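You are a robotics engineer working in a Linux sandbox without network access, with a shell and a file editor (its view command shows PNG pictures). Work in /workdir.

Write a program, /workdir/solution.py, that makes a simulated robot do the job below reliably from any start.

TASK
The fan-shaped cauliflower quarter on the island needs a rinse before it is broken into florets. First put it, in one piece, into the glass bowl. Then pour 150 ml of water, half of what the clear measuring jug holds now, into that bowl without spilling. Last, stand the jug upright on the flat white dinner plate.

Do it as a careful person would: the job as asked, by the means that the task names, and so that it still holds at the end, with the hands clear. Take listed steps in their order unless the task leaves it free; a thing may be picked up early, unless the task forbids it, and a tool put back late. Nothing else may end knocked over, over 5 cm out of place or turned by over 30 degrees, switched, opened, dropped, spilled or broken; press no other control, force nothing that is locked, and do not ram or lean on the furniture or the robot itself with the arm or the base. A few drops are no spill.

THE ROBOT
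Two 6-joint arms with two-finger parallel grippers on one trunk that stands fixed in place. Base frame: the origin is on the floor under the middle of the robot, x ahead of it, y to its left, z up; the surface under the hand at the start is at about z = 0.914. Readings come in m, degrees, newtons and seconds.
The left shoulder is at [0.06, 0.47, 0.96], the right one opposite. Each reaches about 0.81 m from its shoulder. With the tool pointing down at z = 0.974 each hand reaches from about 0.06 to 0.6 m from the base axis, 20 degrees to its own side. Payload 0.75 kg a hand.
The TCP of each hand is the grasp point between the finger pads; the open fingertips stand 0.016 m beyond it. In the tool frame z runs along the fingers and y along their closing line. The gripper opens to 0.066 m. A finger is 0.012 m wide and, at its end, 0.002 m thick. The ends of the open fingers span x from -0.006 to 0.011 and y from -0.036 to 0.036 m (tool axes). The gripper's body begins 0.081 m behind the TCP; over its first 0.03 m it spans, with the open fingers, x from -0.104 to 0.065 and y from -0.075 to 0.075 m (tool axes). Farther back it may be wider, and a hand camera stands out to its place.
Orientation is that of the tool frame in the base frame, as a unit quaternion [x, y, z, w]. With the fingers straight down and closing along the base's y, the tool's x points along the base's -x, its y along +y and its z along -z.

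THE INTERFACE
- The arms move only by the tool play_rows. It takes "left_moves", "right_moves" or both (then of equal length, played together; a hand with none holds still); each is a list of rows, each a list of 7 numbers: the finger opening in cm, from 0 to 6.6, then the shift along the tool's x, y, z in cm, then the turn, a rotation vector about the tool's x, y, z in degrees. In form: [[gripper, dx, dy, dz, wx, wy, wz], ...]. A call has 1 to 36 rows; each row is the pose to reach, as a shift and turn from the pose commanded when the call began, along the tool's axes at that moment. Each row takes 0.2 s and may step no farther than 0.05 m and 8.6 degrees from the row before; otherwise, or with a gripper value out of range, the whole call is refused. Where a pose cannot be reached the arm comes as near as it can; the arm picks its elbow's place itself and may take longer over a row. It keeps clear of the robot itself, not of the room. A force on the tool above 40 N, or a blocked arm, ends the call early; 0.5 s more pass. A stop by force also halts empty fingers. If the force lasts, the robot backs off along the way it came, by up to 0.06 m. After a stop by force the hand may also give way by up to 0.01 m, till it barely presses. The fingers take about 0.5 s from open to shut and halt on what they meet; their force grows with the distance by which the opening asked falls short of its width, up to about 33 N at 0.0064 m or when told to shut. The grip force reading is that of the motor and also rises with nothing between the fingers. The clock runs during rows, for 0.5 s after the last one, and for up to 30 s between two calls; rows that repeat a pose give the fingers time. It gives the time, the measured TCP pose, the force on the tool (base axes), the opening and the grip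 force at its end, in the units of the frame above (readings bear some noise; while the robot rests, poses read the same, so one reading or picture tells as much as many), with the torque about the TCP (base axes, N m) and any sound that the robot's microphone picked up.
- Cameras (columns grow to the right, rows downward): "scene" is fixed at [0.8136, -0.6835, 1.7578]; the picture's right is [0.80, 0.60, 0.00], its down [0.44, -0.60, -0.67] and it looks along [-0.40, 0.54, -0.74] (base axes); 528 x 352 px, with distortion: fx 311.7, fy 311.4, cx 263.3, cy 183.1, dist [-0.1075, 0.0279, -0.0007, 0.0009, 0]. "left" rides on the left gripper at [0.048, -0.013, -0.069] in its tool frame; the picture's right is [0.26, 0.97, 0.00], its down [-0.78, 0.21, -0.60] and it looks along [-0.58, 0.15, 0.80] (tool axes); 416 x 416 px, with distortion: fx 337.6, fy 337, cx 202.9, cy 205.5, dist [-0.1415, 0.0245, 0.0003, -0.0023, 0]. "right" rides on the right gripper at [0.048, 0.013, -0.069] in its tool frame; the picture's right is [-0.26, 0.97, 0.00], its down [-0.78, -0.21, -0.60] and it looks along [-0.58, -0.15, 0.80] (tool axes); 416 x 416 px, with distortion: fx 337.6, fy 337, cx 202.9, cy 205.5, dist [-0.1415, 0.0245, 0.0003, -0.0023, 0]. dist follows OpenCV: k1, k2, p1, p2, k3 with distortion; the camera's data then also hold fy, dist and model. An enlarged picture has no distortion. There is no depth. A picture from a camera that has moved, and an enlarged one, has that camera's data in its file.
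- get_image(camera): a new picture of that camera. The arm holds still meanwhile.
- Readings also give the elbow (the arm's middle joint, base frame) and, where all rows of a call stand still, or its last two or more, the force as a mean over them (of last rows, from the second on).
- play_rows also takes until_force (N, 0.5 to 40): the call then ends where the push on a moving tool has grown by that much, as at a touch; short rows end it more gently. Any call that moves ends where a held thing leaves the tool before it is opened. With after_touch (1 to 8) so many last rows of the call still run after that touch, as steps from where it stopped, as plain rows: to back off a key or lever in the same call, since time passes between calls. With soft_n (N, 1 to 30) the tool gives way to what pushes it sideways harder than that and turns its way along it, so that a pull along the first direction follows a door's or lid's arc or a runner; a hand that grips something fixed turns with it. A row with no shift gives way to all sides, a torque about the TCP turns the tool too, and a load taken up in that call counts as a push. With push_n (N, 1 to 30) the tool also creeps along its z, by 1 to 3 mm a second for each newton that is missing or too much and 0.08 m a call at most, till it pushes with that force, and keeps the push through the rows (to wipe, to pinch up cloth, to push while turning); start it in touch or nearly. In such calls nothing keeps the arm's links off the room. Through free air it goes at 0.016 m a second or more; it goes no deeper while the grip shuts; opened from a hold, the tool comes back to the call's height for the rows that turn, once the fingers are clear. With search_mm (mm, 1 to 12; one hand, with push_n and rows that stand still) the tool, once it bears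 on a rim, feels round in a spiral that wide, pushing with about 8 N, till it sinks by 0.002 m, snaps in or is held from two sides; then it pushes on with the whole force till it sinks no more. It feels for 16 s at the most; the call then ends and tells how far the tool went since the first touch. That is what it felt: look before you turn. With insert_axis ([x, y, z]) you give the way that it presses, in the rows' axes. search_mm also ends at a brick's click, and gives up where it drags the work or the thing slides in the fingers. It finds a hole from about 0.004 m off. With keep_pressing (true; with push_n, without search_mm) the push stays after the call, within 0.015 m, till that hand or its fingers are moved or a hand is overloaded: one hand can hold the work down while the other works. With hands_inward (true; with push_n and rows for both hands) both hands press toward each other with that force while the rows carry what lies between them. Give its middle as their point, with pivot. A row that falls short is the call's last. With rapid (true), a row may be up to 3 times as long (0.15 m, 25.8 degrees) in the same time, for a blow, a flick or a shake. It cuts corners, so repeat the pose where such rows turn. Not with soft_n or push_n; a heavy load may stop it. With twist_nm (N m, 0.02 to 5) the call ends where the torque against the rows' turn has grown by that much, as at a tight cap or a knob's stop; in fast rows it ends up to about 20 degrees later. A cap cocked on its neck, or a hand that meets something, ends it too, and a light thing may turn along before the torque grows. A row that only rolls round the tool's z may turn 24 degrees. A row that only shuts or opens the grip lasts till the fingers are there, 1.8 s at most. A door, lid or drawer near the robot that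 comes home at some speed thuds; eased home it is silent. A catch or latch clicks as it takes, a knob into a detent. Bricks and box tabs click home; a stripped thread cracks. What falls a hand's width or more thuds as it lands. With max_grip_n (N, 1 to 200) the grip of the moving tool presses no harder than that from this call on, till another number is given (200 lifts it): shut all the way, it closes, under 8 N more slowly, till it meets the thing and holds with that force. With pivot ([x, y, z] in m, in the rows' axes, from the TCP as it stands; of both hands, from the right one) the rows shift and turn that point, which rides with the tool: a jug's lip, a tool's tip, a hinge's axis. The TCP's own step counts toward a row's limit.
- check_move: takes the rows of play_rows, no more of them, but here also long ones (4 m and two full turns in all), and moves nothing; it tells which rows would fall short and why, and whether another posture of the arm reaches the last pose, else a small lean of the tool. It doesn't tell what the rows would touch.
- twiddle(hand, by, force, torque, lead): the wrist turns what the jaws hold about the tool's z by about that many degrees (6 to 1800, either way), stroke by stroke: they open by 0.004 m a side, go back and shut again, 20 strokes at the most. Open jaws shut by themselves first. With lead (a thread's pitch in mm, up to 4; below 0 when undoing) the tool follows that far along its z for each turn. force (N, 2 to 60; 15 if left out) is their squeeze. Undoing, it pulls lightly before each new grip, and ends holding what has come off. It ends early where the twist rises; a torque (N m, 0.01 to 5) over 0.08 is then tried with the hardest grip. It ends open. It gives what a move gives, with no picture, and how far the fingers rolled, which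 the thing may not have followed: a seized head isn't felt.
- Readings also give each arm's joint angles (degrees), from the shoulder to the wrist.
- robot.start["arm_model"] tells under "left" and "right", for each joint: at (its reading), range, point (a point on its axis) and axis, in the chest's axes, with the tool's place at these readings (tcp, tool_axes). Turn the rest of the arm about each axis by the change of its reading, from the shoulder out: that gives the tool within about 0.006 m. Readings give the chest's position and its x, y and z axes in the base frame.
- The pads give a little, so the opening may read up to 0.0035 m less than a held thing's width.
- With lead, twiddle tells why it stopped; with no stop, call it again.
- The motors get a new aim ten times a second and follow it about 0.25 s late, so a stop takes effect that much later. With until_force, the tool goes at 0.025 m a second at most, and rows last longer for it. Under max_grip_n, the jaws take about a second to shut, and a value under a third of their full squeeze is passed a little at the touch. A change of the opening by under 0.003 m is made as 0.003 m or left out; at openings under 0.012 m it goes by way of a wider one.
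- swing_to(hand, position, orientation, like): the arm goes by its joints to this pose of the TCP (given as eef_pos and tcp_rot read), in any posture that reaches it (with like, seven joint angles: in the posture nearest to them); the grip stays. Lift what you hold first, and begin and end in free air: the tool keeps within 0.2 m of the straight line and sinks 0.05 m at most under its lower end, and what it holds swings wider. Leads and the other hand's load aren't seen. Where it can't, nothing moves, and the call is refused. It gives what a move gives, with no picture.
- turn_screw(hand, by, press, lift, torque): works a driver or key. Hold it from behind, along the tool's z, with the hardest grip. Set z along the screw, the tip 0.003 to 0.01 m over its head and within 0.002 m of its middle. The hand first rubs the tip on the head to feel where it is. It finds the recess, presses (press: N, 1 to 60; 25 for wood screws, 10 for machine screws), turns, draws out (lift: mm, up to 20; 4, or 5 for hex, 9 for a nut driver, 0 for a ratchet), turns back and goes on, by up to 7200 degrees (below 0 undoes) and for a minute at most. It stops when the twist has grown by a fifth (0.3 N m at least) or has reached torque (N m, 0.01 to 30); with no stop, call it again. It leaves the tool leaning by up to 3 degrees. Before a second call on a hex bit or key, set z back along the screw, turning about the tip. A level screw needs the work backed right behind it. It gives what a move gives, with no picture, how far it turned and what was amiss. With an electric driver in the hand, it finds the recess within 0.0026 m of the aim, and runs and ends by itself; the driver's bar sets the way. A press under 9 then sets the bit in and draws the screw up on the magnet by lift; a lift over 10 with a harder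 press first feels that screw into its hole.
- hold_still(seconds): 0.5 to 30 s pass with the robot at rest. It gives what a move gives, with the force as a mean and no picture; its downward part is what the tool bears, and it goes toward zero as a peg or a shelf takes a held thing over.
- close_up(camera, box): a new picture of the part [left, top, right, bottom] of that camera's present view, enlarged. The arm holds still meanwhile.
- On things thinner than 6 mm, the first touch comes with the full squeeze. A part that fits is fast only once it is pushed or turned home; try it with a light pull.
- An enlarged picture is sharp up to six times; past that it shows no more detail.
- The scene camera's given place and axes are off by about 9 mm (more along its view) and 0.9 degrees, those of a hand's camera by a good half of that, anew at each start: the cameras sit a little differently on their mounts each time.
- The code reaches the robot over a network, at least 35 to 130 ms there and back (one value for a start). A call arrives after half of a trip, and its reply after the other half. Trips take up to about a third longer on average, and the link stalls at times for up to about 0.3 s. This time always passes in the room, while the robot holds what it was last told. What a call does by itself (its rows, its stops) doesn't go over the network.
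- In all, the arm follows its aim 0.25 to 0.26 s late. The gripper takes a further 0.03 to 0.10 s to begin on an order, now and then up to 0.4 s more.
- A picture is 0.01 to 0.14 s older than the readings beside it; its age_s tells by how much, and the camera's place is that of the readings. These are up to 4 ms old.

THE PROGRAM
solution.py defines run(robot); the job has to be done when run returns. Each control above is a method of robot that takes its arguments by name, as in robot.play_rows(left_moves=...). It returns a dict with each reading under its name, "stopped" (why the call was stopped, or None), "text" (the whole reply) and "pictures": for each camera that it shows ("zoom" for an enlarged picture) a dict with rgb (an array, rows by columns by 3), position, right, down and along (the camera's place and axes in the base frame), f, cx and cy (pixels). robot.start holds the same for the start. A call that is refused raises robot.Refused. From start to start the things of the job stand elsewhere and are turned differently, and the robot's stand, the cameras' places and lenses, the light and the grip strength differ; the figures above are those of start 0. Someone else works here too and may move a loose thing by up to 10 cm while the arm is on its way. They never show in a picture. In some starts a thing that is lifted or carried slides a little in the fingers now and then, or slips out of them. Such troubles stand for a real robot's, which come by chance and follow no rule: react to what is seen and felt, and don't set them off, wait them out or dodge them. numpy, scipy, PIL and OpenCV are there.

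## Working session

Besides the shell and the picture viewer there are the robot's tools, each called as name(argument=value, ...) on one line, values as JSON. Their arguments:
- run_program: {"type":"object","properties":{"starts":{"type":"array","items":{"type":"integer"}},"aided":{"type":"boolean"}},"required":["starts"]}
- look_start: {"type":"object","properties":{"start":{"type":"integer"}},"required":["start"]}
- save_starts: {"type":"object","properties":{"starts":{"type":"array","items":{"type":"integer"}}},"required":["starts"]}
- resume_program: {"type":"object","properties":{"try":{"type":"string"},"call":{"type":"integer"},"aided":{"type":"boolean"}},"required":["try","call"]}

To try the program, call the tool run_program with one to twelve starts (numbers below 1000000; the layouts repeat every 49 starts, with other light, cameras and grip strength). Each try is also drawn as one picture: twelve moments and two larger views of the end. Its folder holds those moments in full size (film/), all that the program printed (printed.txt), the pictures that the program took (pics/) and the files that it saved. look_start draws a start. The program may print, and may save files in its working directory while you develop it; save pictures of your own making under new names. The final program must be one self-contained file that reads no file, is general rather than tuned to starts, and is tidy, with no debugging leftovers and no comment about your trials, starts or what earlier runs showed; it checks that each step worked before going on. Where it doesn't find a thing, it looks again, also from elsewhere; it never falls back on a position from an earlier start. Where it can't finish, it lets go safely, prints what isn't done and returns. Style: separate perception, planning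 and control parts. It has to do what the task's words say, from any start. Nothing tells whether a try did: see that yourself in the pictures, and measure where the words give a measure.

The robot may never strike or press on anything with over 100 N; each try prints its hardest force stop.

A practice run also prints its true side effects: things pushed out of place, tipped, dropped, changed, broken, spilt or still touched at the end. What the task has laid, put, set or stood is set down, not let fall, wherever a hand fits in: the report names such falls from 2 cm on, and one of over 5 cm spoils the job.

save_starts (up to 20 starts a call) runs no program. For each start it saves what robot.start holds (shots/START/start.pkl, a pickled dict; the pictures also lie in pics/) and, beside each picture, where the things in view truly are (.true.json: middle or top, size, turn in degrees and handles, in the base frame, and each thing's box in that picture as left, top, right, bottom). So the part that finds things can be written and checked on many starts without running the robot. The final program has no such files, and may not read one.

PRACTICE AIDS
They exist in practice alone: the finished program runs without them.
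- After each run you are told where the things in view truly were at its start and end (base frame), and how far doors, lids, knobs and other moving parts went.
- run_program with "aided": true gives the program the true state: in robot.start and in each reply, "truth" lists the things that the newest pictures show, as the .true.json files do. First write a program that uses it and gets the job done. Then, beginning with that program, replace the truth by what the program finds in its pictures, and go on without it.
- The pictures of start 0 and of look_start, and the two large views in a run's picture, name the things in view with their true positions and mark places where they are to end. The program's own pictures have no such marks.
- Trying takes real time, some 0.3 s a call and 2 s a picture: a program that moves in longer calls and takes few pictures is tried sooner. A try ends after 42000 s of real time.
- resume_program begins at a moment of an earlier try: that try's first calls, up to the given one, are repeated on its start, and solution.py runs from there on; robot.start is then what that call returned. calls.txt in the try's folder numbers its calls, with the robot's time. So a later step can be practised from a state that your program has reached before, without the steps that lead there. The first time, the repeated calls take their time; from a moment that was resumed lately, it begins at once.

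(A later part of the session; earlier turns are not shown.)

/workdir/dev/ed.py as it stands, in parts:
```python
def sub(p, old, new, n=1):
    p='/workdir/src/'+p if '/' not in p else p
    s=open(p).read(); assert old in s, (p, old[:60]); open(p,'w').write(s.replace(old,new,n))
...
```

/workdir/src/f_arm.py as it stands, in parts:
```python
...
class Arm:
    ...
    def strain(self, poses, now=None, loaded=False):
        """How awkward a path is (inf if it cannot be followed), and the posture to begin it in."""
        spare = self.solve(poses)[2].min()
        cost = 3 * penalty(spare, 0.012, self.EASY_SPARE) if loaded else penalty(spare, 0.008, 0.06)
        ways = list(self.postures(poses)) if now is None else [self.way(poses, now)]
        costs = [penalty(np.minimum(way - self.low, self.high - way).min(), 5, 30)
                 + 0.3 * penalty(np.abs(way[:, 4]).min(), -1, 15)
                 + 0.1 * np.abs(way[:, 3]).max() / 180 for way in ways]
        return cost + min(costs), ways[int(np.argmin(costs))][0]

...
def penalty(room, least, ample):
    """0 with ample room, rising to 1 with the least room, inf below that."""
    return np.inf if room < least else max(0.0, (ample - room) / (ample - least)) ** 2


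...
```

```bash
cd /workdir && cat src/a_geometry.py src/c_edges.py
```

```text
import collections
import contextlib
import copy
import heapq
import itertools

import cv2
import numpy as np
from scipy import ndimage
from scipy.spatial.transform import Rotation

# ----------------------------------------------------------------------------
# Geometry
# ----------------------------------------------------------------------------

X, Y, Z = np.eye(3)
TABLE = 0.914
PORTION = 150.0


def unit(v):
    v = np.asarray(v, float)
    return v / (np.linalg.norm(v, axis=-1, keepdims=True) + 1e-12)


def heading(deg):
    """Level unit vector(s) at the given bearing."""
    a = np.radians(deg)
    return np.stack([np.cos(a), np.sin(a), np.zeros_like(a)], -1)


def bearing(v):
    return float(np.degrees(np.arctan2(v[1], v[0])))


def wrap(deg):
    return (deg + 180.0) % 360.0 - 180.0


def rotation(rotvec_deg):
    return cv2.Rodrigues(np.radians(np.asarray(rotvec_deg, float)))[0]


def rotvec(matrix):
    return Rotation.from_matrix(matrix[:3, :3]).as_rotvec(degrees=True)


def pose(turn=np.eye(3), place=(0, 0, 0)):
    T = np.eye(4)
    T[:3, :3], T[:3, 3] = turn, place
    return T


def inverse(T):
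    return np.linalg.inv(T)


def apply(T, points):
    return np.asarray(points, float) @ T[:3, :3].T + T[:3, 3]


def frame(z_axis, y_axis, place):
    """The pose with this z axis whose y axis is nearest to the given one."""
    z = unit(z_axis)
    y = unit(y_axis - z * np.dot(y_axis, z))
    return pose(np.column_stack([np.cross(y, z), y, z]), place)


def aimed(towards, pitch, place):
    """The tool pointing at a bearing and pitched down, its fingers closing level."""
    ahead = heading(towards)
    return frame(ahead * np.cos(np.radians(pitch)) - Z * np.sin(np.radians(pitch)), np.cross(Z, ahead), place)


def shifted(T, by):
    return pose(T[:3, :3], T[:3, 3] + by)


def backed(T, distance):
    """The tool pose drawn back along its own fingers."""
    return shifted(T, -distance * T[:3, 2])


def turned(T, rotvec_deg, centre):
    R = rotation(rotvec_deg)
    return pose(R @ T[:3, :3], centre + R @ (T[:3, 3] - centre))


def spins(T, angles):
    return [turned(T, Z * a, T[:3, 3]) for a in angles]


def upright_turn(T):
    """The shortest turn from upright to the lean of T."""
    return pose(rotation(unit(np.cross(Z, T[:3, 2])) * tilt_of(T)))


def standing(place, yaw=0.0, height=TABLE):
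    return pose(rotation(Z * yaw), (place[0], place[1], height))


def yaw_of(T):
    return bearing(T[:3, 0])


def tilt_of(T):
    return float(np.degrees(np.arccos(np.clip(T[2, 2], -1, 1))))


def gap(A, B):
    """Distance (m) and angle (degrees) between two poses."""
    return np.linalg.norm(A[:3, 3] - B[:3, 3]), np.linalg.norm(rotvec(inverse(A) @ B))


def level_distance(a, b):
    return float(np.hypot(a[0] - b[0], a[1] - b[1]))


def between(A, B, step, turn):
    """Poses after A up to B, at most step (m) and turn (degrees) apart."""
    distance, angle = gap(A, B)
    count = max(1, int(np.ceil(max(distance / step, angle / turn))))
    spin = rotvec(inverse(A) @ B)
    return [pose(A[:3, :3] @ rotation(spin * s), A[:3, 3] + (B[:3, 3] - A[:3, 3]) * s)
            for s in np.arange(1, count + 1) / count]


def through(poses, step, turn):
    """The path from the first pose through the others, in short steps."""
    return poses[:1] + [T for A, B in zip(poses, poses[1:]) for T in between(A, B, step, turn)]


# ----------------------------------------------------------------------------
# Perception: pictures, and outlines fitted to their edges
# ----------------------------------------------------------------------------

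# What an edge looks like: the mix of log colour channels that falls when it is
# crossed outwards, or None for any step or thin line.
PALE = (-0.7, 0.0, 1.0)
DARK = (-1.0, 0.0, 0.0)
LINE = None


class View:
    """A picture with its camera; doubt is how far the camera's height (m) and tilt (degrees) may be off."""

    def __init__(self, picture, doubt=(0.009, 1.0)):
        self.doubt = doubt
        axes = np.column_stack([picture[k] for k in ("right", "down", "along")])
        self.pose = pose(Rotation.from_matrix(axes).as_matrix(), picture["position"])
        self.focal = np.array([picture["f"], picture.get("fy", picture["f"])], float)
        self.centre = np.array([picture["cx"], picture["cy"]], float)
        self.lens = np.array(picture.get("dist", np.zeros(5)), float)
        self.rgb = np.asarray(picture["rgb"])
        self.size = np.array(self.rgb.shape[1::-1])
        self.log = cv2.GaussianBlur(np.log(self.rgb.astype(np.float32) + 15), (0, 0), 0.6)
        self.hidden = np.zeros(self.rgb.shape[:2], bool)
        self.edges = {}

    @property
    def eye(self):
        return self.pose[:3, 3]

    def halved(self):
        """The same view at half the resolution, in which soft edges are sharper."""
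        half = copy.copy(self)
        half.rgb = cv2.resize(self.rgb, None, fx=0.5, fy=0.5, interpolation=cv2.INTER_AREA)
        half.focal, half.centre, half.size = self.focal / 2, self.centre / 2 - 0.25, self.size // 2
        half.log, half.hidden, half.edges = np.log(half.rgb.astype(np.float32) + 15), self.hidden[::2, ::2], {}
        return half

    def project(self, points):
        local = apply(inverse(self.pose), points)
        depth = np.maximum(local[..., 2], 1e-3)
        x, y = local[..., 0] / depth, local[..., 1] / depth
        k1, k2, p1, p2 = self.lens[:4]
        r2 = np.minimum(x * x + y * y, 2.0)
        scale = 1 + k1 * r2 + k2 * r2 * r2
        u = x * scale + 2 * p1 * x * y + p2 * (r2 + 2 * x * x)
        v = y * scale + p1 * (r2 + 2 * y * y) + 2 * p2 * x * y
        return np.stack([u, v], -1) * self.focal + self.centre

    def hide_arm(self, balls):
        """Disregard what is dark in and around the balls that cover an arm."""
        discs = np.zeros(self.hidden.shape, np.uint8)
        for ball in balls[apply(inverse(self.pose), balls[:, :3])[:, 2] > 0.05]:
            u, v = np.clip(self.project(ball[:3]), -5000, 5000).astype(int).tolist()
            cv2.circle(discs, (u, v), int(self.scale(ball[:3]) * (ball[3] + 0.02)), 1, -1)
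        dark = ndimage.binary_opening((discs > 0) & (self.log.max(axis=2) < np.log(110)), iterations=2)
        self.hidden |= ndimage.binary_dilation(dark, iterations=4)

    def hide_solid(self, corners):
        """Disregard the part of the picture that a convex solid covers."""
        cover = np.zeros(self.hidden.shape, np.uint8)
        cv2.fillConvexPoly(cover, cv2.convexHull(self.project(corners).astype(np.int32)), 1)
        self.hidden |= ndimage.binary_dilation(cover, iterations=5)

    def scale(self, point):
        """Pixels to the metre at a point."""
        return self.focal[0] / max((point - self.eye) @ self.pose[:3, 2], 0.02)

    def frames(self, pixels, margin=2):
        return np.all((pixels > margin) & (pixels < self.size - 1 - margin), axis=-1)

    def shows(self, pixels):
        u, v = np.moveaxis(np.clip(pixels, 0, self.size - 1).astype(int), -1, 0)
        return self.frames(pixels) & ~self.hidden[v, u]

    def sample(self, pixels, image=None):
        image = self.log if image is None else image
        grid = pixels.reshape(len(pixels), -1, 2).astype(np.float32)
        values = cv2.remap(image, grid, None, cv2.INTER_LINEAR, borderMode=cv2.BORDER_REPLICATE)
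        return values.reshape(pixels.shape[:-1] + image.shape[2:])

    def edge_profiles(self, pixels, normals, kind, reach):
        """Edge strength (0 to 1) at each offset from -reach to reach along the normals."""
        across = np.arange(-reach - 4, reach + 5)
        line = pixels[:, None] + across[None, :, None] * normals[:, None]
        sideways = normals[:, None, ::-1] * (1, -1)
        strip = np.mean([self.sample(line + s * sideways) for s in (-3, -1.5, 0, 1.5, 3)], axis=0)
        if kind is LINE:
            slope = ndimage.gaussian_filter1d(strip, 0.8, axis=1, order=1)
            bend = ndimage.correlate1d(strip, [-0.3, -0.15, 0.9, -0.15, -0.3], axis=1)
            energy = np.sqrt(np.mean(slope ** 2 + bend ** 2, axis=2))
            half = 0.025
        else:
            energy = np.maximum(-ndimage.gaussian_filter1d(strip @ kind, 0.8, axis=1, order=1), 0)
            half = 0.04
        crest = energy / (ndimage.maximum_filter1d(energy, 5, axis=1) + 1e-9)
        strength = energy ** 2 / (energy ** 2 + half ** 2) * crest ** 4
        return (strength * self.shows(line))[:, 4:-4]

    def edge_maps(self, kind, slack):
        """For each of 12 directions of the normal, how clearly such an edge passes within slack pixels."""
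        if kind not in self.edges:
            image = self.log if kind is LINE else self.log @ np.float32(kind)[:, None]
            du, dv, duu, duv, dvv = (ndimage.gaussian_filter(image, (0.7, 0.7, 0), order=order) for order in
                                     ((0, 1, 0), (1, 0, 0), (0, 2, 0), (1, 1, 0), (2, 0, 0)))
            maps = []
            for c, s, _ in heading(np.arange(12) * 30.0).astype(np.float32):
                stroke = np.zeros((7, 7), np.float32)
                for k in np.linspace(-3, 3, 13):
                    stroke[round(3 + k * c), round(3 - k * s)] += 1 / 13
                slope = cv2.filter2D(c * du + s * dv, -1, stroke)
                if kind is LINE:
                    bend = cv2.filter2D(c * c * duu + 2 * c * s * duv + s * s * dvv, -1, stroke)
                    power = np.mean(slope ** 2 + bend ** 2, axis=2) / 0.025 ** 2
                else:
                    power = np.minimum(slope, 0) ** 2 / 0.04 ** 2
                maps.append(power / (power + 1) * ~self.hidden)
            self.edges[kind] = maps
        disc = cv2.getStructuringElement(cv2.MORPH_ELLIPSE, (2 * slack + 1,) * 2)
        maps = np.array([cv2.dilate(m, disc) for m in self.edges[kind]])
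        return maps - 0.35 * (np.roll(maps, 3, axis=0) + np.roll(maps, -3, axis=0))


class Curve:
    """Points on an edge, each with the edge's direction and a direction that leads outwards."""

    def __init__(self, points, along, outward, kind):
        self.points, self.along, self.outward, self.kind = points, along, outward, kind

    @classmethod
    def through(cls, corners, inside, kind, spacing=0.003):
        """The polyline through the corners; inside is a point on its inner side."""
        corners = np.asarray(corners, float)
        points, along = [], []
        for a, b in zip(corners, corners[1:]):
            count = max(1, round(np.linalg.norm(b - a) / spacing))
            points += [a + (b - a) * (i + 0.5) / count for i in range(count)]
            along += [unit(b - a)] * count
        return cls(np.array(points), np.array(along), unit(np.array(points) - inside), kind)

    @classmethod
    def ring(cls, radius, height, kind, count=72):
        outward = heading(np.arange(count) * 360 / count)
        points = outward * np.reshape(radius, (-1, 1)) + Z * height
        return cls(points, unit(np.roll(points, -1, 0) - np.roll(points, 1, 0)), outward, kind)

    def part(self, keep, outward=None):
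        outward = self.outward[keep] if outward is None else np.tile(outward, (keep.sum(), 1))
        return Curve(self.points[keep], self.along[keep], outward, self.kind)

    def tube(self, eye, axis, half_along_axis, half_across):
        """The two edges that the eye sees of a bar of oval section which follows this curve."""
        sideways = unit(np.cross(self.along, eye - self.points))
        across = np.cross(self.along, axis)
        edge = ((sideways @ axis)[:, None] * axis * half_along_axis ** 2
                + np.sum(sideways * across, axis=1, keepdims=True) * across * half_across ** 2)
        edge /= np.sqrt(np.sum(edge * sideways, axis=1, keepdims=True))
        return [Curve(self.points + s * edge, self.along, s * sideways, self.kind) for s in (-1, 1)]

    def seen(self, view, T):
        """Pixels and outward normals of the curve on a thing at pose T."""
        pixels, ahead, out = view.project(apply(T, [self.points, self.points + 1e-4 * self.along,
                                                    self.points + 1e-4 * self.outward]))
        normals = unit(ahead - pixels)[:, ::-1] * (1, -1)
        flip = np.sum(normals * (out - pixels), axis=1) < 0
        return pixels, np.where(flip[:, None], -normals, normals)


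def outline_of(shape, view, T):
    return shape(apply(inverse(T), view.eye))


def agreement(view, shape, T, slack=1):
    """How well (0 to 1) the shape's outline at pose T lies on the picture's edges."""
    total = count = 0
    for curve in outline_of(shape, view, T):
        pixels, normals = curve.seen(view, T)
        total += view.edge_profiles(pixels, normals, curve.kind, slack).max(axis=1).sum()
        count += np.where(view.shows(pixels), 1.0, 0.3).sum()
    return total / max(count, 1)


def align(view, shape, placed, spread, widest):
    """Pull an outline onto the picture's edges, searching ever more narrowly from widest pixels down.

    placed(x) is the thing's pose for the unknowns x, expected at 0 with the given spread.
    """
    spread = np.asarray(spread, float)
    x = np.zeros(len(spread))
    for width in (w for w in (12, 10, 8, 6, 4, 3, 2, 1.5, 1, 1) if w <= widest):
        T = placed(x * spread)
        nudged = [placed((x + 0.01 * e) * spread) for e in np.eye(len(x))]
        offsets = np.arange(-int(3 * width), int(3 * width) + 1)
        slopes, profiles = [], []
        for curve in outline_of(shape, view, T):
            pixels, normals = curve.seen(view, T)
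            moved = view.project(np.array([apply(N, curve.points) for N in nudged])) - pixels
            slopes.append(np.sum(moved * normals, axis=2).T / 0.01)
            profiles.append(view.edge_profiles(pixels, normals, curve.kind, offsets[-1]))
        slope, profile = np.vstack(slopes), np.vstack(profiles)
        step = np.zeros(len(x))
        for _ in range(5):
            pull = profile * np.exp(-0.5 * ((offsets - (slope @ step)[:, None]) / width) ** 2)
            mass = pull.sum(axis=1) + 1e-9
            weight = 0.3 * mass / (mass + 0.3) / width ** 2
            target = pull @ offsets / mass
            step = np.linalg.solve(slope.T @ (slope * weight[:, None]) + np.eye(len(x)),
                                   slope.T @ (weight * target) - x)
        x = x + step
    return placed(x * spread)


def scan(view, shape, guesses, reach, step, keep):
    """Slide each guessed pose over a level grid; the best places, well apart, come first."""
    middle = apply(guesses[0], np.vstack([c.points for c in outline_of(shape, view, guesses[0])]).mean(axis=0))
    slack = max(1, round(0.6 * step * view.scale(middle)))
    xs, ys = (np.arange(-r, r + step / 2, step) for r in np.broadcast_to(reach, 2))
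    grid = np.stack(np.broadcast_arrays(xs[:, None], ys, 0.0), -1).reshape(-1, 3)
    grid = grid[view.frames(view.project(middle + grid), -0.3 * view.size[1])]
    tiles = np.round(grid / 0.2) @ (1000, 1, 0)
    scores, maps = np.zeros((len(guesses), len(grid))), {}
    for (i, guess), tile in itertools.product(enumerate(guesses), np.unique(tiles)):
        shifts = grid[tiles == tile]
        T = shifted(guess, shifts.mean(axis=0))
        total = count = 0
        for curve in outline_of(shape, view, T):
            if curve.kind not in maps:
                maps[curve.kind] = view.edge_maps(curve.kind, slack)
            normals = curve.seen(view, T)[1][::2]
            direction = np.round(np.arctan2(normals[:, 1], normals[:, 0]) * 6 / np.pi).astype(int) % 12
            pixels = view.project(apply(guess, curve.points[::2]) + shifts[:, None])
            u, v = np.moveaxis(np.clip(pixels + 0.5, 0, view.size - 1).astype(int), -1, 0)
            shown = view.shows(pixels)
            total = total + np.sum(maps[curve.kind][direction, v, u] * shown, axis=1)
            count = count + np.sum(np.where(shown, 1.0, 0.4), axis=1)
        scores[i, tiles == tile] = total / count
    found = []
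    while len(found) < keep and scores.size and scores.max() > 0:
        i, j = np.unravel_index(scores.argmax(), scores.shape)
        found.append((scores[i, j], shifted(guesses[i], grid[j])))
        alike = np.array([gap(guesses[i], g)[1] < 25 for g in guesses])
        scores[np.ix_(alike, np.linalg.norm(grid - grid[j], axis=1) < 4 * step)] = 0
    return found
```

```bash
cd /workdir && cat src/d_shapes.py src/e_find.py src/ee_cameras.py | cut -c1-200
```

```text
# ----------------------------------------------------------------------------
# Perception: the shapes of the things
# ----------------------------------------------------------------------------


def finger_outline(_eye):
    """The open fingers as their own camera sees them (tool frame)."""
    corners = np.array([(10.7, 42.9, 0), (8.3, 32.9, 16), (-3, 33.5, 16), (-9.7, 33.5, -25)]) / 1000
    return [Curve.through(corners * (1, side, 1), np.array([0.003, side * 0.037, 0]), DARK, 0.0012)
            for side in (-1, 1)]


def finger_solids(opening):
    """The corners of the two fingers (tool frame)."""
    corners = np.array([(8.3, 0, 16), (-3, 0, 16), (-9.7, 0, -25), (-14, 0, -50), (10.7, 10, 0), (15, 26, -26),
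                        (5, 40, -50)]) / 1000
    return [(corners + Y * opening / 2) * (1, side, 1) for side in (-1, 1)]


class Thing:
    """A kind of thing: its outline, the cone that covers it (SOLID) and the ball that shows all of it (SIZE)."""

    SOLID = SIZE = None

    @classmethod
    def resting(cls, T):
        """The pose on the table that is nearest to T."""
        return standing(T[:3, 3])

    @classmethod
    def middle(cls, T):
        return apply(T, Z * cls.SOLID[2] / 2)

    @classmethod
    def search(cls, place, _level):
        """The poses and the outline with which to look for it in a wide picture."""
        return [standing(place)], cls.outline


class Quarter(Thing):
    """The cauliflower quarter about its centre of mass, lying on its curd.

    Two fan-shaped cut faces and the flat coring cut between them, over a round curd.
    It also rests propped on its broad end, with the floret at its narrow end raised.
    """

    HEIGHT = 0.038
    PROPPED, PROPPED_HEIGHT = rotation((50.1, 18.2, -0.6)), 0.047
    SOLID = (0.06, 0.065, 0.12)
    SIZE = 0.08
    RIMS = [np.array(rim) / 1000 for rim in (
        [(48, -31, 40), (56, -32, 29), (62, -30, 18), (65, -24, 7), (66, -17, -3), (61, -4, -11),
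         (57, 6, -15), (51, 16, -16), (45, 20, -12), (44, 26, -17), (41, 32, -20), (29, 46, -16),
         (20, 53, -11), (12, 57, -3), (7, 56, 6), (0, 65, 8), (-9, 73, 12), (-15, 73, 21), (-23, 69, 36)],
        [(-23, 69, 36), (-30, 68, 29), (-36, 65, 22), (-41, 57, 15), (-45, 47, 9), (-44, 38, 8),
         (-50, 37, 3), (-54, 32, -3), (-57, 21, -9), (-60, 12, -13), (-58, 2, -13), (-55, -3, -11),
         (-57, -10, -14), (-55, -24, -15), (-50, -37, -12), (-43, -48, -7), (-35, -51, 1),
         (-30, -57, 5), (-21, -60, 14), (-13, -59, 22), (-9, -55, 27)],
        [(-9, -55, 27), (0, -53, 29), (10, -47, 32), (20, -45, 34), (29, -41, 36), (41, -39, 38),
         (48, -31, 40)])]
    NORMALS = unit([(0.717, 0.520, 0.464), (-0.714, -0.130, 0.688), (-0.181, -0.093, 0.979)])
    OFFSETS = np.array([0.0370, 0.0323, 0.0335])
    CURD = np.array([
        (15, -29, -35), (-22, 22, -33), (-20, -19, -38), (6, 31, -33), (-29, -36, -31), (16, -48, 2),
        (-36, 14, -32), (-33, -55, -6), (-37, 56, 5), (22, -50, 14), (-40, 20, -28), (25, 32, -29),
        (-4, 60, -6), (-46, -38, -20), (-7, 5, -38), (-48, -13, -23), (28, 41, -22)]) / 1000
    POINTS = np.vstack([CURD] + RIMS)
    RIM_CURVES = [Curve.through(rim, rim.mean(axis=0), PALE) for rim in RIMS]

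    @classmethod
    def propped(cls, T):
        return tilt_of(T) > 25

    @classmethod
    def resting(cls, T):
        return pose(T[:3, :3], (*T[:2, 3], TABLE + (cls.PROPPED_HEIGHT if cls.propped(T) else cls.HEIGHT)))

    @classmethod
    def middle(cls, T):
        return T[:3, 3]

    @classmethod
    def search(cls, place, _level):
        return [T for turn in (np.eye(3), cls.PROPPED)
                for T in spins(cls.resting(pose(turn, place)), range(0, 360, 30))], cls.outline

    @classmethod
    def outline(cls, eye):
        facing = (cls.NORMALS @ eye - cls.OFFSETS) / np.linalg.norm(eye) > 0.1
        curves = list(itertools.compress(cls.RIM_CURVES, facing))
        for fan, rim in zip(facing, cls.RIMS[:2]):
            if fan != facing[2]:
                curves.append(Curve.through(rim[[0, -1]], np.zeros(3), PALE))
        if facing[0] and facing[2]:
            curves.append(Curve.through(cls.RIMS[0][[0, -1]], np.zeros(3), LINE))
        local = apply(inverse(frame(-eye, np.roll(eye, 1) + X, eye)), cls.POINTS)
        hull = cv2.convexHull((local[:, :2] / local[:, 2:]).astype(np.float32), returnPoints=False).ravel()
        on_seen_rim = np.concatenate([np.zeros(len(cls.CURD), bool)]
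                                     + [np.full(len(rim), f) for rim, f in zip(cls.RIMS, facing)])
        for pair in zip(hull, np.roll(hull, 1)):
            ends = cls.POINTS[list(pair)]
            if not on_seen_rim[list(pair)].all() and np.linalg.norm(ends[0] - ends[1]) < 0.08:
                curves.append(Curve.through(ends, np.zeros(3), PALE, 0.005))
        return curves


class Bowl(Thing):
    """The glass bowl about the middle of its foot: a thick rim above a foot ring."""

    RIM, FOOT = Curve.ring(0.0993, 0.091, PALE), Curve.ring(0.0444, 0.0048, PALE, 36)
    INSIDE = ((0.0, 0.04, 0.055, 0.068, 0.081, 0.093), (0.009, 0.009, 0.017, 0.032, 0.058, 0.094))
    SOLID = (0.075, 0.106, 0.1)
    SIZE = 0.11

    @classmethod
    def outline(cls, eye):
        return cls.RIM.tube(eye, Z, 0.0028, 0.006) + cls.FOOT.tube(eye, Z, 0.0005, 0.0068)


class Plate(Thing):
    FLOOR, FLOOR_RADIUS = 0.008, 0.077
    EDGES = [Curve.ring(0.135, 0.024, PALE, 90), Curve.ring(FLOOR_RADIUS, 0.0064, LINE, 24)]
    SOLID = (0.135, 0.135, 0.026)
    SIZE = 0.14

    @classmethod
    def outline(cls, _eye):
        return cls.EDGES


class Block(Thing):
    """The round chopping block, which only has to be kept clear of."""

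    EDGES = [Curve.ring(0.202, 0.079, LINE, 120)]
    SOLID = (0.205, 0.205, 0.082)
    SIZE = 0.21

    @classmethod
    def outline(cls, _eye):
        return cls.EDGES


class Jug(Thing):
    """The measuring jug about the middle of its base, with x towards the handle."""

    FOOT, TOP, HEIGHT = 0.0517, 0.060, 0.1434
    LIP = np.array([-0.0723, 0, HEIGHT])
    HANDLE = 0.0965
    FLOOR, BORE, FLARE = 0.0024, 0.049, 0.042
    SOLID = (0.053, 0.065, 0.145)
    SIZE = 0.1
    RIM = Curve.ring(TOP + 0.0123 * np.exp(-((np.arange(72) * 5 - 180) / 16) ** 2), HEIGHT, LINE)
    BAR = Curve.through([(TOP, 0, 0.1286)]
                        + [(0.0794 + 0.018 * np.sin(a), 0, 0.1104 + 0.018 * np.cos(a))
                           for a in np.radians(np.arange(0, 91, 15))]
                        + [(0.0946, 0, 0.031)], np.zeros(3), LINE, 0.004)
    BAR_SECTION = (0.0094, 0.005)
    BALLS = np.array([(*(heading(a) * r + Z * z), 0.01) for a in range(0, 360, 30)
                      for r, z in ((0.042, 0.01), (0.044, 0.04), (0.046, 0.07), (0.05, 0.134))]
                     + [(0.095, 0, 0.04, 0.01), (0.095, 0, 0.08, 0.01), (-0.062, 0, 0.134, 0.01)])

    @classmethod
    def resting(cls, T):
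        return standing(T[:3, 3], yaw_of(T))

    @classmethod
    def search(cls, place, level):
        rim = Curve.ring(cls.TOP, cls.HEIGHT, LINE, 48)
        return [standing(place)], lambda eye: [rim] + cls.walls(eye) + cls.water(eye, level)

    @classmethod
    def bottom(cls, eye):
        """The near edges of the base and of the floor inside; the far ones are bent by the water."""
        rings = Curve.ring(cls.FOOT, 0.001, LINE), Curve.ring(cls.BORE, cls.FLOOR, LINE)
        return [ring.part(ring.outward @ unit(eye * (1, 1, 0)) > least) for ring, least in zip(rings, (0, 0.35))]

    @classmethod
    def walls(cls, eye):
        slope = (cls.TOP - cls.FOOT) / cls.HEIGHT
        aside = np.degrees(np.arccos(np.clip((cls.FOOT + slope * eye[2]) / np.hypot(*eye[:2]), -1, 1)))
        return cls.bottom(eye) + [Curve.through([heading(bearing(eye) + s * aside) * (cls.FOOT + slope * z) + Z * z
                                                 for z in (0, 0.115)], Z * 0.05, LINE, 0.005) for s in (-1, 1)]

    @classmethod
    def outline(cls, eye):
        return [cls.RIM] + cls.walls(eye) + cls.BAR.tube(eye, Y, *cls.BAR_SECTION)

    @classmethod
    def water(cls, eye, level):
        """The darker band that the water's side shows: its upper edge and its near lower edge."""
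        top = Curve.ring(cls.BORE + cls.FLARE * (level - cls.FLOOR), level, DARK)
        near = top.outward @ unit(eye * (1, 1, 0))
        return [top.part(np.abs(near) > 0.35, Z), Curve.ring(cls.BORE, cls.FLOOR, DARK).part(near > 0.35, -Z)]

    @classmethod
    def shore(cls, level):
        """The outline, about its own middle, of the line where water of this depth meets the near and far wall."""
        ring = Curve.ring(cls.BORE + cls.FLARE * (level - cls.FLOOR), 0, LINE)
        return lambda eye: [ring.part(np.abs(ring.outward @ unit(eye * (1, 1, 0))) > 0.35)]

    @classmethod
    def filled(cls, level):
        return lambda eye: cls.outline(eye) + cls.water(eye, level)

    @classmethod
    def volume(cls, level):
        """The millilitres in the upright jug at this height of the water's surface."""
        depth = level - cls.FLOOR
        return float(np.pi * (cls.BORE + cls.FLARE * depth / 2) ** 2 * depth * 1e6)

    @classmethod
    def level(cls, volume):
        levels = np.linspace(cls.FLOOR, cls.HEIGHT, 50)
        return float(np.interp(volume, [cls.volume(h) for h in levels], levels))


# ----------------------------------------------------------------------------
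# Perception: finding things in a picture
# ----------------------------------------------------------------------------


def camera_mount_error(view, tool):
    """The correction, in the tool frame, that puts the open fingers where their camera sees them."""
    fits = [align(view, finger_outline, lambda x: tool @ pose(place=x + guess), [0.005] * 3, 10)
            for guess in itertools.product((-0.005, 0, 0.005), (-0.003, 0.003), (0,))]
    return inverse(max(fits, key=lambda T: agreement(view, finger_outline, T))) @ tool


def fit_near(view, shape, T, width=8, shift=0.02, rise=0.0, spin=15.0, lean=0.0):
    """The agreement and pose of a thing near T, seen by a camera whose place and tilt are a little off."""
    def placed(x):
        near = turned(shifted(T, x[:3]), x[3:6], T[:3, 3] + x[:3])
        skewed = turned(near, (x[6], x[7], 0), view.eye)
        return shifted(skewed, (near - skewed)[:3, 3] * (1, 1, 0))

    height, tilt = view.doubt
    fitted = align(view, shape, placed, [shift, shift, np.hypot(height, rise), lean, lean, spin, tilt, tilt], width)
    return agreement(view, shape, fitted), fitted


def fit_around(view, shape, guesses, reach, rise=0.0, **freedom):
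    """Like fit_near, for a thing that lies within reach of one of the guesses."""
    distance = np.linalg.norm(guesses[0][:3, 3] - view.eye)
    sway = np.hypot(np.hypot(view.doubt[0], rise), distance * np.radians(view.doubt[1]))
    heights = (0, -1.3 * sway, 1.3 * sway) if sway > 0.03 * distance else (0,)
    step = max(6 / view.scale(guesses[0][:3, 3]), reach / 16)
    found = scan(view, shape, [shifted(T, Z * h) for T in guesses for h in heights], reach, step, 6)
    starts = [T for _, T in found] + guesses[:1]
    return max((fit_near(view, shape, T, 10, rise=rise, **freedom) for T in starts), key=lambda fit: fit[0])


def nudge(view, shape, T, point, reach):
    """The agreement and pose of a thing near the camera, whose turn is known and whose point is within reach."""
    def fit(start):
        U = align(view, shape, lambda x: turned(shifted(start, x[:3]), x[3:], apply(start, point) + x[:3]),
                  [0.006] * 3 + [1.5] * 3, 4)
        return agreement(view, shape, U), U

    heights = np.arange(-0.6, 0.61, 0.2) * reach
    found = scan(view, shape, [shifted(T, Z * h) for h in heights], reach, 0.002, 12)
    return max((fit(U) for _, U in found + [(0, T)]),
               key=lambda f: f[0] - 0.04 * (np.linalg.norm(apply(f[1], point) - apply(T, point)) / reach) ** 2)


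def fit_quarter(view, guess, reach):
    """Like fit_around, for a quarter in either resting pose; it looks alike in both, so the guessed one is favoured."""
    fits = [fit_around(view, Quarter.outline, spins(Quarter.resting(pose(turn, guess[:3, 3])), range(0, 360, 15)),
                       reach, lean=1.0) for turn in (np.eye(3), Quarter.PROPPED)]
    return max(fits, key=lambda fit: fit[0] + 0.08 * (Quarter.propped(fit[1]) == Quarter.propped(guess)))


def fit_jug(view, shape, guess, reach):
    """Like fit_around, for a jug that may be turned any way: its body first, then its handle."""
    fit = fit_around(view, shape, spins(guess, range(0, 360, 30)), reach)
    ways = spins(fit[1], range(0, 360, 2))
    scores = []
    for T in ways:
        sides = Jug.BAR.tube(apply(inverse(T), view.eye), Y, *Jug.BAR_SECTION)
        scores.append(np.mean(np.min([view.edge_profiles(*side.seen(view, T), LINE, 2).max(axis=1)
                                      for side in sides], axis=0)))
    peaks = np.where(scores >= ndimage.maximum_filter1d(scores, 11, mode="wrap"), scores, 0)
    fits = [fit_near(view, shape, ways[i], 3, spin=3) for i in np.argsort(-peaks)[:3]]
    return max(fits + [fit], key=lambda f: f[0])


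def water_level(view, T, low, high):
    """The agreement and height of the water's surface in the jug at T, which stands about upright."""
    level = inverse(upright_turn(T)) @ T

    def surface(height):
        return Jug.shore(height), pose(level[:3, :3], apply(T, Z * height))

    heights = np.arange(low, high, 0.0005)
    best = heights[np.argmax([agreement(view, *surface(h), slack=2) for h in heights])]
    shape, flat = surface(best)
    top = align(view, shape, lambda x: turned(shifted(flat, T[:3, 2] * x[0]), (x[1], x[2], 0), flat[:3, 3]),
                [0.003, 1, 1], 4)
    base = align(view, Jug.bottom, lambda x: shifted(T, T[:3, 2] * x[0]), [0.001], 2)
    return agreement(view, shape, top), float(apply(inverse(base), top[:3, 3])[2])


def table_outline(view, feet):
    """The corners of the table's top: the wood around the feet of the things that stand on it."""
    cell = 0.01
    axes = [np.arange(low - 0.3, high + 0.3, cell) for low, high in zip(feet.min(axis=0), feet.max(axis=0))]
    grid = np.stack(np.broadcast_arrays(axes[0][:, None], axes[1], TABLE), -1)
    pixels = view.project(grid)
    colour = view.sample(pixels)
    among = np.zeros(grid.shape[:2], np.uint8)
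    cv2.fillConvexPoly(among, cv2.convexHull(((feet - grid[0, 0, :2]) / cell)[:, ::-1].astype(np.int32)), 1)
    warmth = colour[..., 0] - colour[..., 2]
    bare = (among > 0) & (warmth > np.median(warmth[among > 0]) - 0.1)
    off = colour - np.median(colour[bare & (colour[..., 1] >= np.median(colour[bare][:, 1]))], axis=0)
    wood = (np.abs(off.mean(axis=2)) < 0.2) & (np.ptp(off, axis=2) < 0.2) & view.shows(pixels)
    labels = ndimage.label(ndimage.binary_opening(wood, iterations=2))[0]
    top = np.isin(labels, labels[among > 0]) & (labels > 0)
    return cv2.convexHull(np.vstack([grid[top][:, :2], feet]).astype(np.float32))


def paleness(view, centre, radius):
    """The share of a level disc that shows cauliflower white instead of wood or glass."""
    points = np.vstack([centre + heading(np.arange(0, 360, 15.0)) * r for r in np.linspace(0.2, 1, 5) * radius])
    pixels = view.project(points)
    colour = view.sample(pixels[None])[0]
    wood = np.median(view.sample(view.project(centre + heading(np.arange(0, 360, 5.0)) * 0.13)[None])[0], axis=0)
    shown = view.shows(pixels)
    return np.sum(((colour - wood) @ PALE > 0.15) & shown) / max(shown.sum(), 0.5 * len(points))


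class Cameras:
    """Takes pictures and gives them as Views in the frame in which the hands move."""

    def __init__(self, link, hands):
        self.link, self.hands = link, hands
        self.scene_shift = np.zeros(3)
        self.wide = {name: View(picture) for name, picture in link.readings["pictures"].items()}
        self.scene = self.wide["scene"].pose
        self.mount_error = {side: camera_mount_error(self.wide[side], hand.pose) for side, hand in hands.items()}
        self.on_tool = {side: self.mount_error[side] @ inverse(hand.pose) @ self.wide[side].pose
                        for side, hand in hands.items()}

    def present(self, camera):
        """A View that has the camera's present pose."""
        self.wide[camera].pose = (shifted(self.scene, self.scene_shift) if camera == "scene"
                                  else self.hands[camera].pose @ self.on_tool[camera])
        return self.wide[camera]

    def faces(self, camera, point):
        wide = self.present(camera)
        return wide.frames(wide.project(point), 15)

    def box(self, camera, point, radius):
        """The part of the camera's picture that shows a ball around the point."""
        wide = self.present(camera)
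        half = wide.size / wide.size[1] * np.clip(radius * wide.scale(point), wide.size[1] / 12, wide.size[1] / 2)
        middle = np.clip(wide.project(point), half, wide.size - half)
        return np.concatenate([middle - half, middle + half]).astype(int).tolist()

    def view(self, camera, point=None, radius=None):
        """A new picture, enlarged around the point if one is given."""
        if point is None:
            picture = self.link.call("get_image", camera=camera)["pictures"][camera]
        else:
            picture = self.link.call("close_up", camera=camera, box=self.box(camera, point, radius))["pictures"]["zoom"]
        if camera == "scene":
            view = View(picture)
            view.pose = shifted(view.pose, self.scene_shift)
        else:
            view, tool = View(picture, (0.005, 3.0)), self.hands[camera].pose
            view.pose = tool @ self.mount_error[camera] @ inverse(tool) @ view.pose
            for corners in finger_solids(self.hands[camera].width):
                view.hide_solid(apply(tool, corners))
        for hand in self.hands.values():
            if hand.side != camera:
                view.hide_arm(hand.balls())
        return view
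```

```bash
cd /workdir && cat dev/dbg.py dev/mkd.sh dev/lg.sh dev/t_routes.py dev/ed.py; ls dev
```

```text
# ======== debug hooks (dev only) ========
import time as _time, traceback as _tb, pickle as _pk
_S = {'n': 0, 'truth': None, 'space': None, 'k': 0}
_log = open('log.txt', 'w')
def L(*a, show=False):
    s = ' '.join(str(x) for x in a); _log.write(f"[{_S['n']}] {s}\n"); _log.flush()
    if show: print(f"[{_S['n']}]", s)
def mm(v): return (np.asarray(v) * 1000).round().astype(int).tolist()
def tr(name):
    for t in _S['truth'] or []:
        if name in t['name']: return (t['centre'], t['yaw'], t['tilt'], t['foot_top_z'][0])
def desc(T): return f"{T[:3,3].round(3).tolist()} yaw {yaw_of(T):.0f} tilt {tilt_of(T):.1f}"
def _wrap(cls, name):
    def deco(f):
        old = getattr(cls, name)
        setattr(cls, name, lambda self, *a, **k: f(old, self, *a, **k))
    return deco
@_wrap(Link, 'call')
def _(old, self, control, **a):
    r = old(self, control, **a); _S['n'] += 1
    if r.get('truth'): _S['truth'] = r['truth']
    if r.get('stopped'): L('STOP', r['stopped'][:200]); print(_S['n'], r['stopped'][11:70])
    return r
@_wrap(Cameras, 'view')
def _(old, self, camera, *a):
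    v = old(self, camera, *a); v.tag = f"{_S['n']:03d}{camera[0]}"
    _pk.dump(dict(pose=v.pose, focal=v.focal, centre=v.centre, lens=v.lens, doubt=v.doubt, png=cv2.imencode('.png', v.rgb)[1], hidden=np.packbits(v.hidden), truth=_S['truth'], extra={k: (h.pose, h.width, h.joints) for k, h in self.hands.items()}), open(f'v{v.tag}.pkl', 'wb'))
    return v
def _dump(view, shape, T, score):
    if not hasattr(view, 'im') or view.im.shape != view.rgb.shape:
        view.im = view.rgb[:, :, ::-1].copy(); view.im[view.hidden, 0] = 120; view.row = 0
    for c in outline_of(shape, view, T):
        for u, v in np.round(c.seen(view, T)[0]).astype(int):
            if 0 <= u < view.im.shape[1] and 0 <= v < view.im.shape[0]: view.im[v:v + 2, u:u + 2] = (0, 0, 255)
    view.row += 1; cv2.putText(view.im, f'{score:.2f}', (3, 14 + 14 * view.row), 0, .45, (0, 255, 0), 1)
    cv2.imwrite(f'o{view.tag}.jpg', view.im)
_depth = [0]
def _fitter(name, shape_of):
    old = globals()[name]
    def f(view, *a, **k):
        _depth[0] += 1
        try: r = old(view, *a, **k)
        finally: _depth[0] -= 1
        if not _depth[0] and hasattr(view, 'tag'):
            g = a[0] if name == 'fit_quarter' else a[1]; g = g[0] if isinstance(g, list) else g
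            shape = shape_of(a); _dump(view, shape, r[1], r[0]); L('  fit', view.tag, getattr(shape, '__qualname__', '').split('.')[0], f'{r[0]:.2f}', desc(r[1]), 'd', mm((r[1] - g)[:3, 3]), rotvec(r[1] @ inverse(g)).round(1).tolist())
            _pk.dump((name, g, r), open(f'f{view.tag}_{view.row}.pkl', 'wb'))
        return r
    globals()[name] = f
for _n in ('fit_near', 'fit_around', 'fit_jug', 'nudge'): _fitter(_n, lambda a: a[0])
_fitter('fit_quarter', lambda a: Quarter.outline)
_wl = water_level
def water_level(view, T, *a):
    r = _wl(view, T, *a); _dump(view, Jug.shore(r[1]), pose((inverse(upright_turn(T)) @ T)[:3, :3], apply(T, Z * r[1])), r[0]); L('  level', view.tag, f'{r[0]:.2f} {r[1]*1000:.1f} mm {Jug.volume(r[1]):.0f} ml'); return r
_pl = paleness
def paleness(*a):
    r = _pl(*a); L('  pale', round(r, 2)); return r
def _step(cls, name, show=False):
    @_wrap(cls, name)
    def _(old, self, *a, **k):
        L(name, '...'); _S['space'] = self if isinstance(self, Workspace) else self.space
        if name != 'let_go': _S['trace'] = {'prop_up': 'quarter', 'set_down': 'jug'}.get(name)
        try: r = old(self, *a, **k)
        except Setback as e: L(name, 'SETBACK', str(e)[:120], show=False); raise
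        sp = self if isinstance(self, Workspace) else self.space; h = sp.holder or getattr(self, 'hand', None)
        L(name, 'ok', f"t={sp.link.readings['time']:.0f}", '' if h is None else f"w={h.width} g={h.reading('grip_force')} err={mm((h.pose - h.goal)[:3, 3])} F={np.linalg.norm(h.reading('contact_force')):.0f} q={h.joints.round().tolist()}", r if isinstance(r, (float, bool, np.bool_)) else '', tr('quarter' if cls is QuarterJob else 'jug'), show=show)
        return r
for _n in ('step', 'done', 'prop_up', 'pinch', 'lower', 'move_into_bowl', 'recover'): _step(QuarterJob, _n)
for _n in ('step', 'done', 'take', 'turn', 'lift', 'carry', 'close_in', 'tilt', 'set_down', 'let_go', 'recover'): _step(JugJob, _n)
_step(Workspace, 'survey')
@_wrap(JugJob, 'plan')
def _(old, self, *a):
    c = old(self, *a); L('plan', c.grip.arm.side, 'handle' if c.grip.carries else 'rim', c.side, desc(c.path[-1]), 'h', round(c.path[1][2, 3] - TABLE, 2)); return c
@_wrap(Dosing, 'next_tilt')
def _(old, self, left):
    t = self.tilt; r = old(self, left); L(f'left {left:.0f} goal {self.goal:.0f} next {r and round(r,1)}', show=True); return r
@_wrap(Link, 'call')
def _(old, self, control, **a):
    r = old(self, control, **a)
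    if control == 'hold_still': L('  still', tr('jug'))
    elif control == 'play_rows' and _S.get('trace'):
        h = _S['space'].hands['left' if 'left_moves' in a else 'right']; L('   >', tr(_S['trace']), 'err', mm((h.pose - h.goal)[:3, 3]))
    return r
@_wrap(QuarterJob, 'choose_hand')
def _(old, self, Q, m):
    r = old(self, Q, m); L('choose', m.__name__, r[0].side, round(gap(r[1], getattr(m, 'STRAIGHT', r[1]))[1])); return r
@_wrap(JugJob, 'sight')
def _(old, self, ref):
    exp = self.jug(self.hand.pose); r, held = old(self, ref); sp = self.space; J = shifted(self.hand.pose, -self.offset) @ inverse(held)
    if _S['truth']:
        t, b = tr('jug'), tr('bowl' if ref is Bowl else 'plate')
        L('  REL', r.view.tag, f"{r.score:.2f} err {mm(apply(J, (.012, 0, .072)) - sp.things[ref][:3, 3] * (1, 1, 0) - t[0] + np.multiply(b[0], (1, 1, 0)))} slide {mm((J - r.pose)[2, 3])} yaw {wrap(yaw_of(J) - t[1]):.0f} tilt {tilt_of(J):.1f}/{t[2]} chg {rotvec(inverse(exp) @ J).round(1).tolist()} off {mm(self.offset)} w {self.hand.width}")
    return r, held
@_wrap(JugJob, 'width_at')
def _(old, self, tool):
    r = old(self, tool); L('  width', r, tr('jug')); return r
_data = open('data.pkl', 'wb')
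@_wrap(Hand, 'check')
def _(old, self, reply):
    _pk.dump(dict(n=_S['n'], side=self.side, aim=self.aim, goal=self.goal, pose=self.pose, q=self.joints, f=self.reading('contact_force'), m=self.reading('wrist_torque'), w=self.width, g=self.reading('grip_force'), held=_S['space'].holder is self, stop=reply['stopped'], text=reply['text'], trail=self.trail, truth=_S['truth']), _data); _data.flush()
    return old(self, reply)
_run = run
def run(robot):
    _S['truth'] = robot.start.get('truth')
    try: _run(robot)
    except Exception: L(_tb.format_exc()); L(_tb.format_exc().strip().split('\n')[-1][:150], show=True)
@_wrap(JugJob, 'inspect')
def _(old, self, hand, carry):
    r = old(self, hand, carry); t = tr('jug')
    if t: L('  inspect err', mm((self.space.things[Jug][:3, 3] - t[0] + .012 * heading(t[1]))[:2]), round(wrap(yaw_of(self.space.things[Jug]) - t[1])), 'from', mm(apply(inverse(r @ carry.grip.tool), hand.pose[:3, 3])), round(gap(r @ carry.grip.tool, hand.pose)[1]), t)
    return r
#!/bin/bash
cd /workdir; LC_ALL=C; cat $(ls src/*.py | LC_ALL=C sort) dev/dbg.py $1 > solution.py; python3 -c "import ast;exec(open('solution.py').read().split('# ======== debug')[0])"
#!/bin/bash
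# lg.sh run_start from_call [to_call]
awk -v a=$2 -v b=${3:-9999} '/^\[/{n=substr($1,2)+0; if(n>=a&&n<=b && $0!~/\.\.\.$/ && $0!~/Traceback/) print}' /workdir/runs/$1/log.txt | sed 's/, /,/g; s/  */ /g' | cut -c1-190
exec(open('dev/lib.py').read())
import time
st=shot(0); arms=[Arm(h,st) for h in('left','right')]; grips=list(Grip.every(arms)); rng=np.random.default_rng(int(sys.argv[1]))
for s in range(49):
    t=truth(s); q=t['quarter']['centre']; j=t['jug']
    W={Bowl:standing(t['bowl']['centre']),Plate:standing(t['plate']['centre']),Block:standing((q[0]+.291,q[1]-.53)),Jug:standing(np.array(j['centre'])-.012*heading(j['yaw']),j['yaw'])}
    tab=np.float32([(q[0]-.235,q[1]+.12),(q[0]-.235,-1),(1.2,-1),(1.2,q[1]+.12)])
    if sys.argv[1]!='0':
        for _ in range(99):
            k=[Bowl,Plate,Jug][rng.integers(3)]; V=dict(W); V[k]=turned(shifted(W[k],heading(rng.uniform(0,360))*rng.uniform(.05,.1)),Z*rng.uniform(-30,30),W[k][:3,3])
            if clearance(placed_balls([V[Jug]],Jug.BALLS),without(V,Jug))>.01 and V[k][0,3]>q[0]-.235+.06 and level_distance(V[Plate][:3,3],V[Block][:3,3])>.34: W=V; break
    t0=time.time(); R=JugRoutes(grips,[g.price for g in grips],W,tab,W[Jug],np.array(shot(s)['pictures']['scene']['position'])); C=R.chain(True)
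    o=[f"{c.grip.arm.side[0]}{'' if c.grip.carries else 'rim'}{'' if c.side is None else 'P'}{yaw_of(c.path[-1]):.0f}{'^' if c.path[1][2,3]>TABLE+.1 else ''}" +(f"({c.grip.arm.solve([J@c.grip.tool for J in c.path+([] if c.side is None else pouring(c.grip.arm,W[Bowl],c.side,R.TILTS))])[2].min()*1000:.0f})" if c.grip.carries else '') for c in C] if C else ['NONE']
    if sys.argv[1]=='0' or not C or time.time()-t0>4: print(s,f'{R.before[0]:.1f}',*o,f'{time.time()-t0:.0f}s',end=' | ',flush=True)
def sub(p, old, new, n=1):
    p='/workdir/src/'+p if '/' not in p else p
    s=open(p).read(); assert old in s, (p, old[:60]); open(p,'w').write(s.replace(old,new,n))
def block(p, start, end, new):
    p='/workdir/src/'+p if '/' not in p else p
    s=open(p).read(); a=s.index(start); b=len(s) if end is None else s.index(end,a+len(start)); open(p,'w').write(s[:a]+new+s[b:])
base.py
bowlfit.py
dbg.py
e1.py
e2.py
e3.py
e4.py
e5.py
e6.py
e7.py
e8.py
e9.py
ed.py
faceA.png
faceB.png
faceT.png
fing.py
gsearch.py
gsearch2.py
hull.npz
j.py
jugfit.pkl
jugfit.py
lg.sh
lib.py
mk.sh
mkd.sh
near.py
pick.py
planes.pkl
planes.py
q.py
qm.pkl
qm2.py
qmodel.py
recon.pkl
recon.py
recon2.pkl
recon2.py
sheet.py
surf.npz
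t_routes.py
tile.py
views.pkl
x1.py
x2.py
x3.py
x4.py
x5.py
```

```bash
cd /workdir && cat > /tmp/e.py <<'EOF'
exec(open('dev/ed.py').read())
sub('f_arm.py',"""        cost = 3 * penalty(spare, 0.012, self.EASY_SPARE) if loaded else penalty(spare, 0.008, 0.06)
""","""        cost = penalty(spare, 0.008, 0.06)
        if loaded:
            cost = 3 * penalty(spare, 0.012, self.EASY_SPARE) + 12 * penalty(spare, 0.012, 0.07)
""")
EOF
python3 /tmp/e.py && time python3 dev/t_routes.py 0
```

```text
0 4.8 rrim107 rrim-178 lP-135(108) l-150(106) r180(142) 1s | 1 4.8 lrim141 r-150(92) lP-150(150) l-150(150) r-165(119) 1s | 2 5.2 rrim-69 rrim-159 lP-135(108) l-150(136) r-165(169) 1s | 3 3.8 rrim-169 lP-150(109) l-150(127) r165(222) 1s | 4 3.3 rP-45(69) r-45(115) 1s | 5 4.7 r-135(109) r-178(138) lP-150(116) l-150(113) r165(222) 1s | 6 3.4 r-165(123) lP-135(122) l-150(131) r-165(129) 1s | 7 3.7 rrim-157 lP-150(99) l-150(127) r165(222) 1s | 8 5.3 rrim128 r180(111) lP-135(101) l-165(123) r180(126) 1s | 9 3.8 r-165(142) lP-135(106) l-165(106) r180(196) 1s | 10 6.1 rrim-39 r-120(74) lP-135(60) l-150(142) r-165(119) 1s | 11 4.0 r180(115) lP-150(95) l180(95) r150(260) 1s | 12 5.5 rrim-50 rrim-155 lP-150(85) l-150(127) r165(222) 1s | 13 3.4 r-150(146) lP-135(113) l-135(118) r-165(112) 1s | 14 7.5 rrim-162 lP-135(49) l-165(101) r180(125) 1s | 15 3.5 r-168(103) lP-135(142) l-150(122) r-165(145) 1s | 16 6.3 rrim-52 r-120(161) r-150(125) lP-150(124) l-150(124) r180(195) 1s | 17 4.0 lrim-128 lP-120(115) l-165(131) r-165(111) 1s | 18 5.0 r-100(108) rrim-160 lP-135(113) l-165(150) r180(113) 1s | 19 4.8 rrim119 r179(123) lP-135(108) l-150(129) r180(115) 1s | 20 3.5 rrim159 rP165^(57) r165(149) 1s | 21 4.8 r-120(80) lP-135(61) l-150(145) r-165(129) 1s | 22 2.8 lP-135(123) l-150(122) r-165(145)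 1s | 23 5.3 rP-60(46) r-60(138) 1s | 24 2.7 lP-120(81) l-165(84) r-165(116) 1s | 25 3.7 rrim165 lP-135(103) l-165(146) r-165(119) 1s | 26 3.8 rrim-180 lP-150(135) l-150(105) r180(242) 1s | 27 4.9 rrim135 r165(142) lP-135(92) l-150(110) r-165(115) 1s | 28 4.2 r-165(210) lP-150(78) l-165(78) r165(210) 1s | 29 4.0 r180(145) lP-165(114) l-150(127) r165(222) 1s | 30 2.9 lP-120(115) l-165(115) r-165(115) 1s | 31 5.3 rrim-143 lP-135(86) l-150(124) r180(188) 1s | 32 5.5 lrim94 lrim169 lP-135(115) l-165(114) r-165(124) 1s | 33 3.7 lrim-124 lP-135(127) l-135(138) r-150(112) 1s | 34 5.7 rrim-49 r-120(90) lP-135(66) l-135(113) r-165(114) 1s | 35 4.6 r-135(145) r-150(148) lP-135(117) l-150(117) r165(190) 1s | 36 3.6 rrim-136 lP-135(148) l-136(148) r180(112) 1s | 37 3.5 r180(130) lP-135(101) l-165(123) r180(126) 1s | 38 4.4 lrim-108 lP-120(64) l-168(115) r-165(118) 1s | 39 3.7 rrim-150 lP-135(146) l-135(119) r-165(107) 1s | 40 2.6 lP-150(90) l-150(116) r165(216) 1s | 41 6.5 rrim135 r-165(82) lP-135(101) l-165(123) r180(114) 1s | 42 4.8 rrim101 r180(105) lP-135(109) l-150(141) r180(111) 1s | 43 4.3 r-165(67) lP-135(96) l-165(96) r-165(147) 1s | 44 2.5 lP-135(119) l-135(119) r180(133) 1s | 45 5.0 rrim94 rrim169 lP-135(141) l-150(150) r-165(129) 1s | 46 3.8 lrim-135 lP-135(97) l-150(112) r-165(131) 1s | 47 3.5 lP-135(77) l-168(106) r180(111) 1s | 48 5.3 lrim-57 lrim-132 lP-135(110) l-150(117) r180(124) 1s | 
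real	0m38.587s
user	0m38.633s
sys	0m0.092s
```

```bash
cd /workdir && dev/mkd.sh
```

```text
(no output)
```

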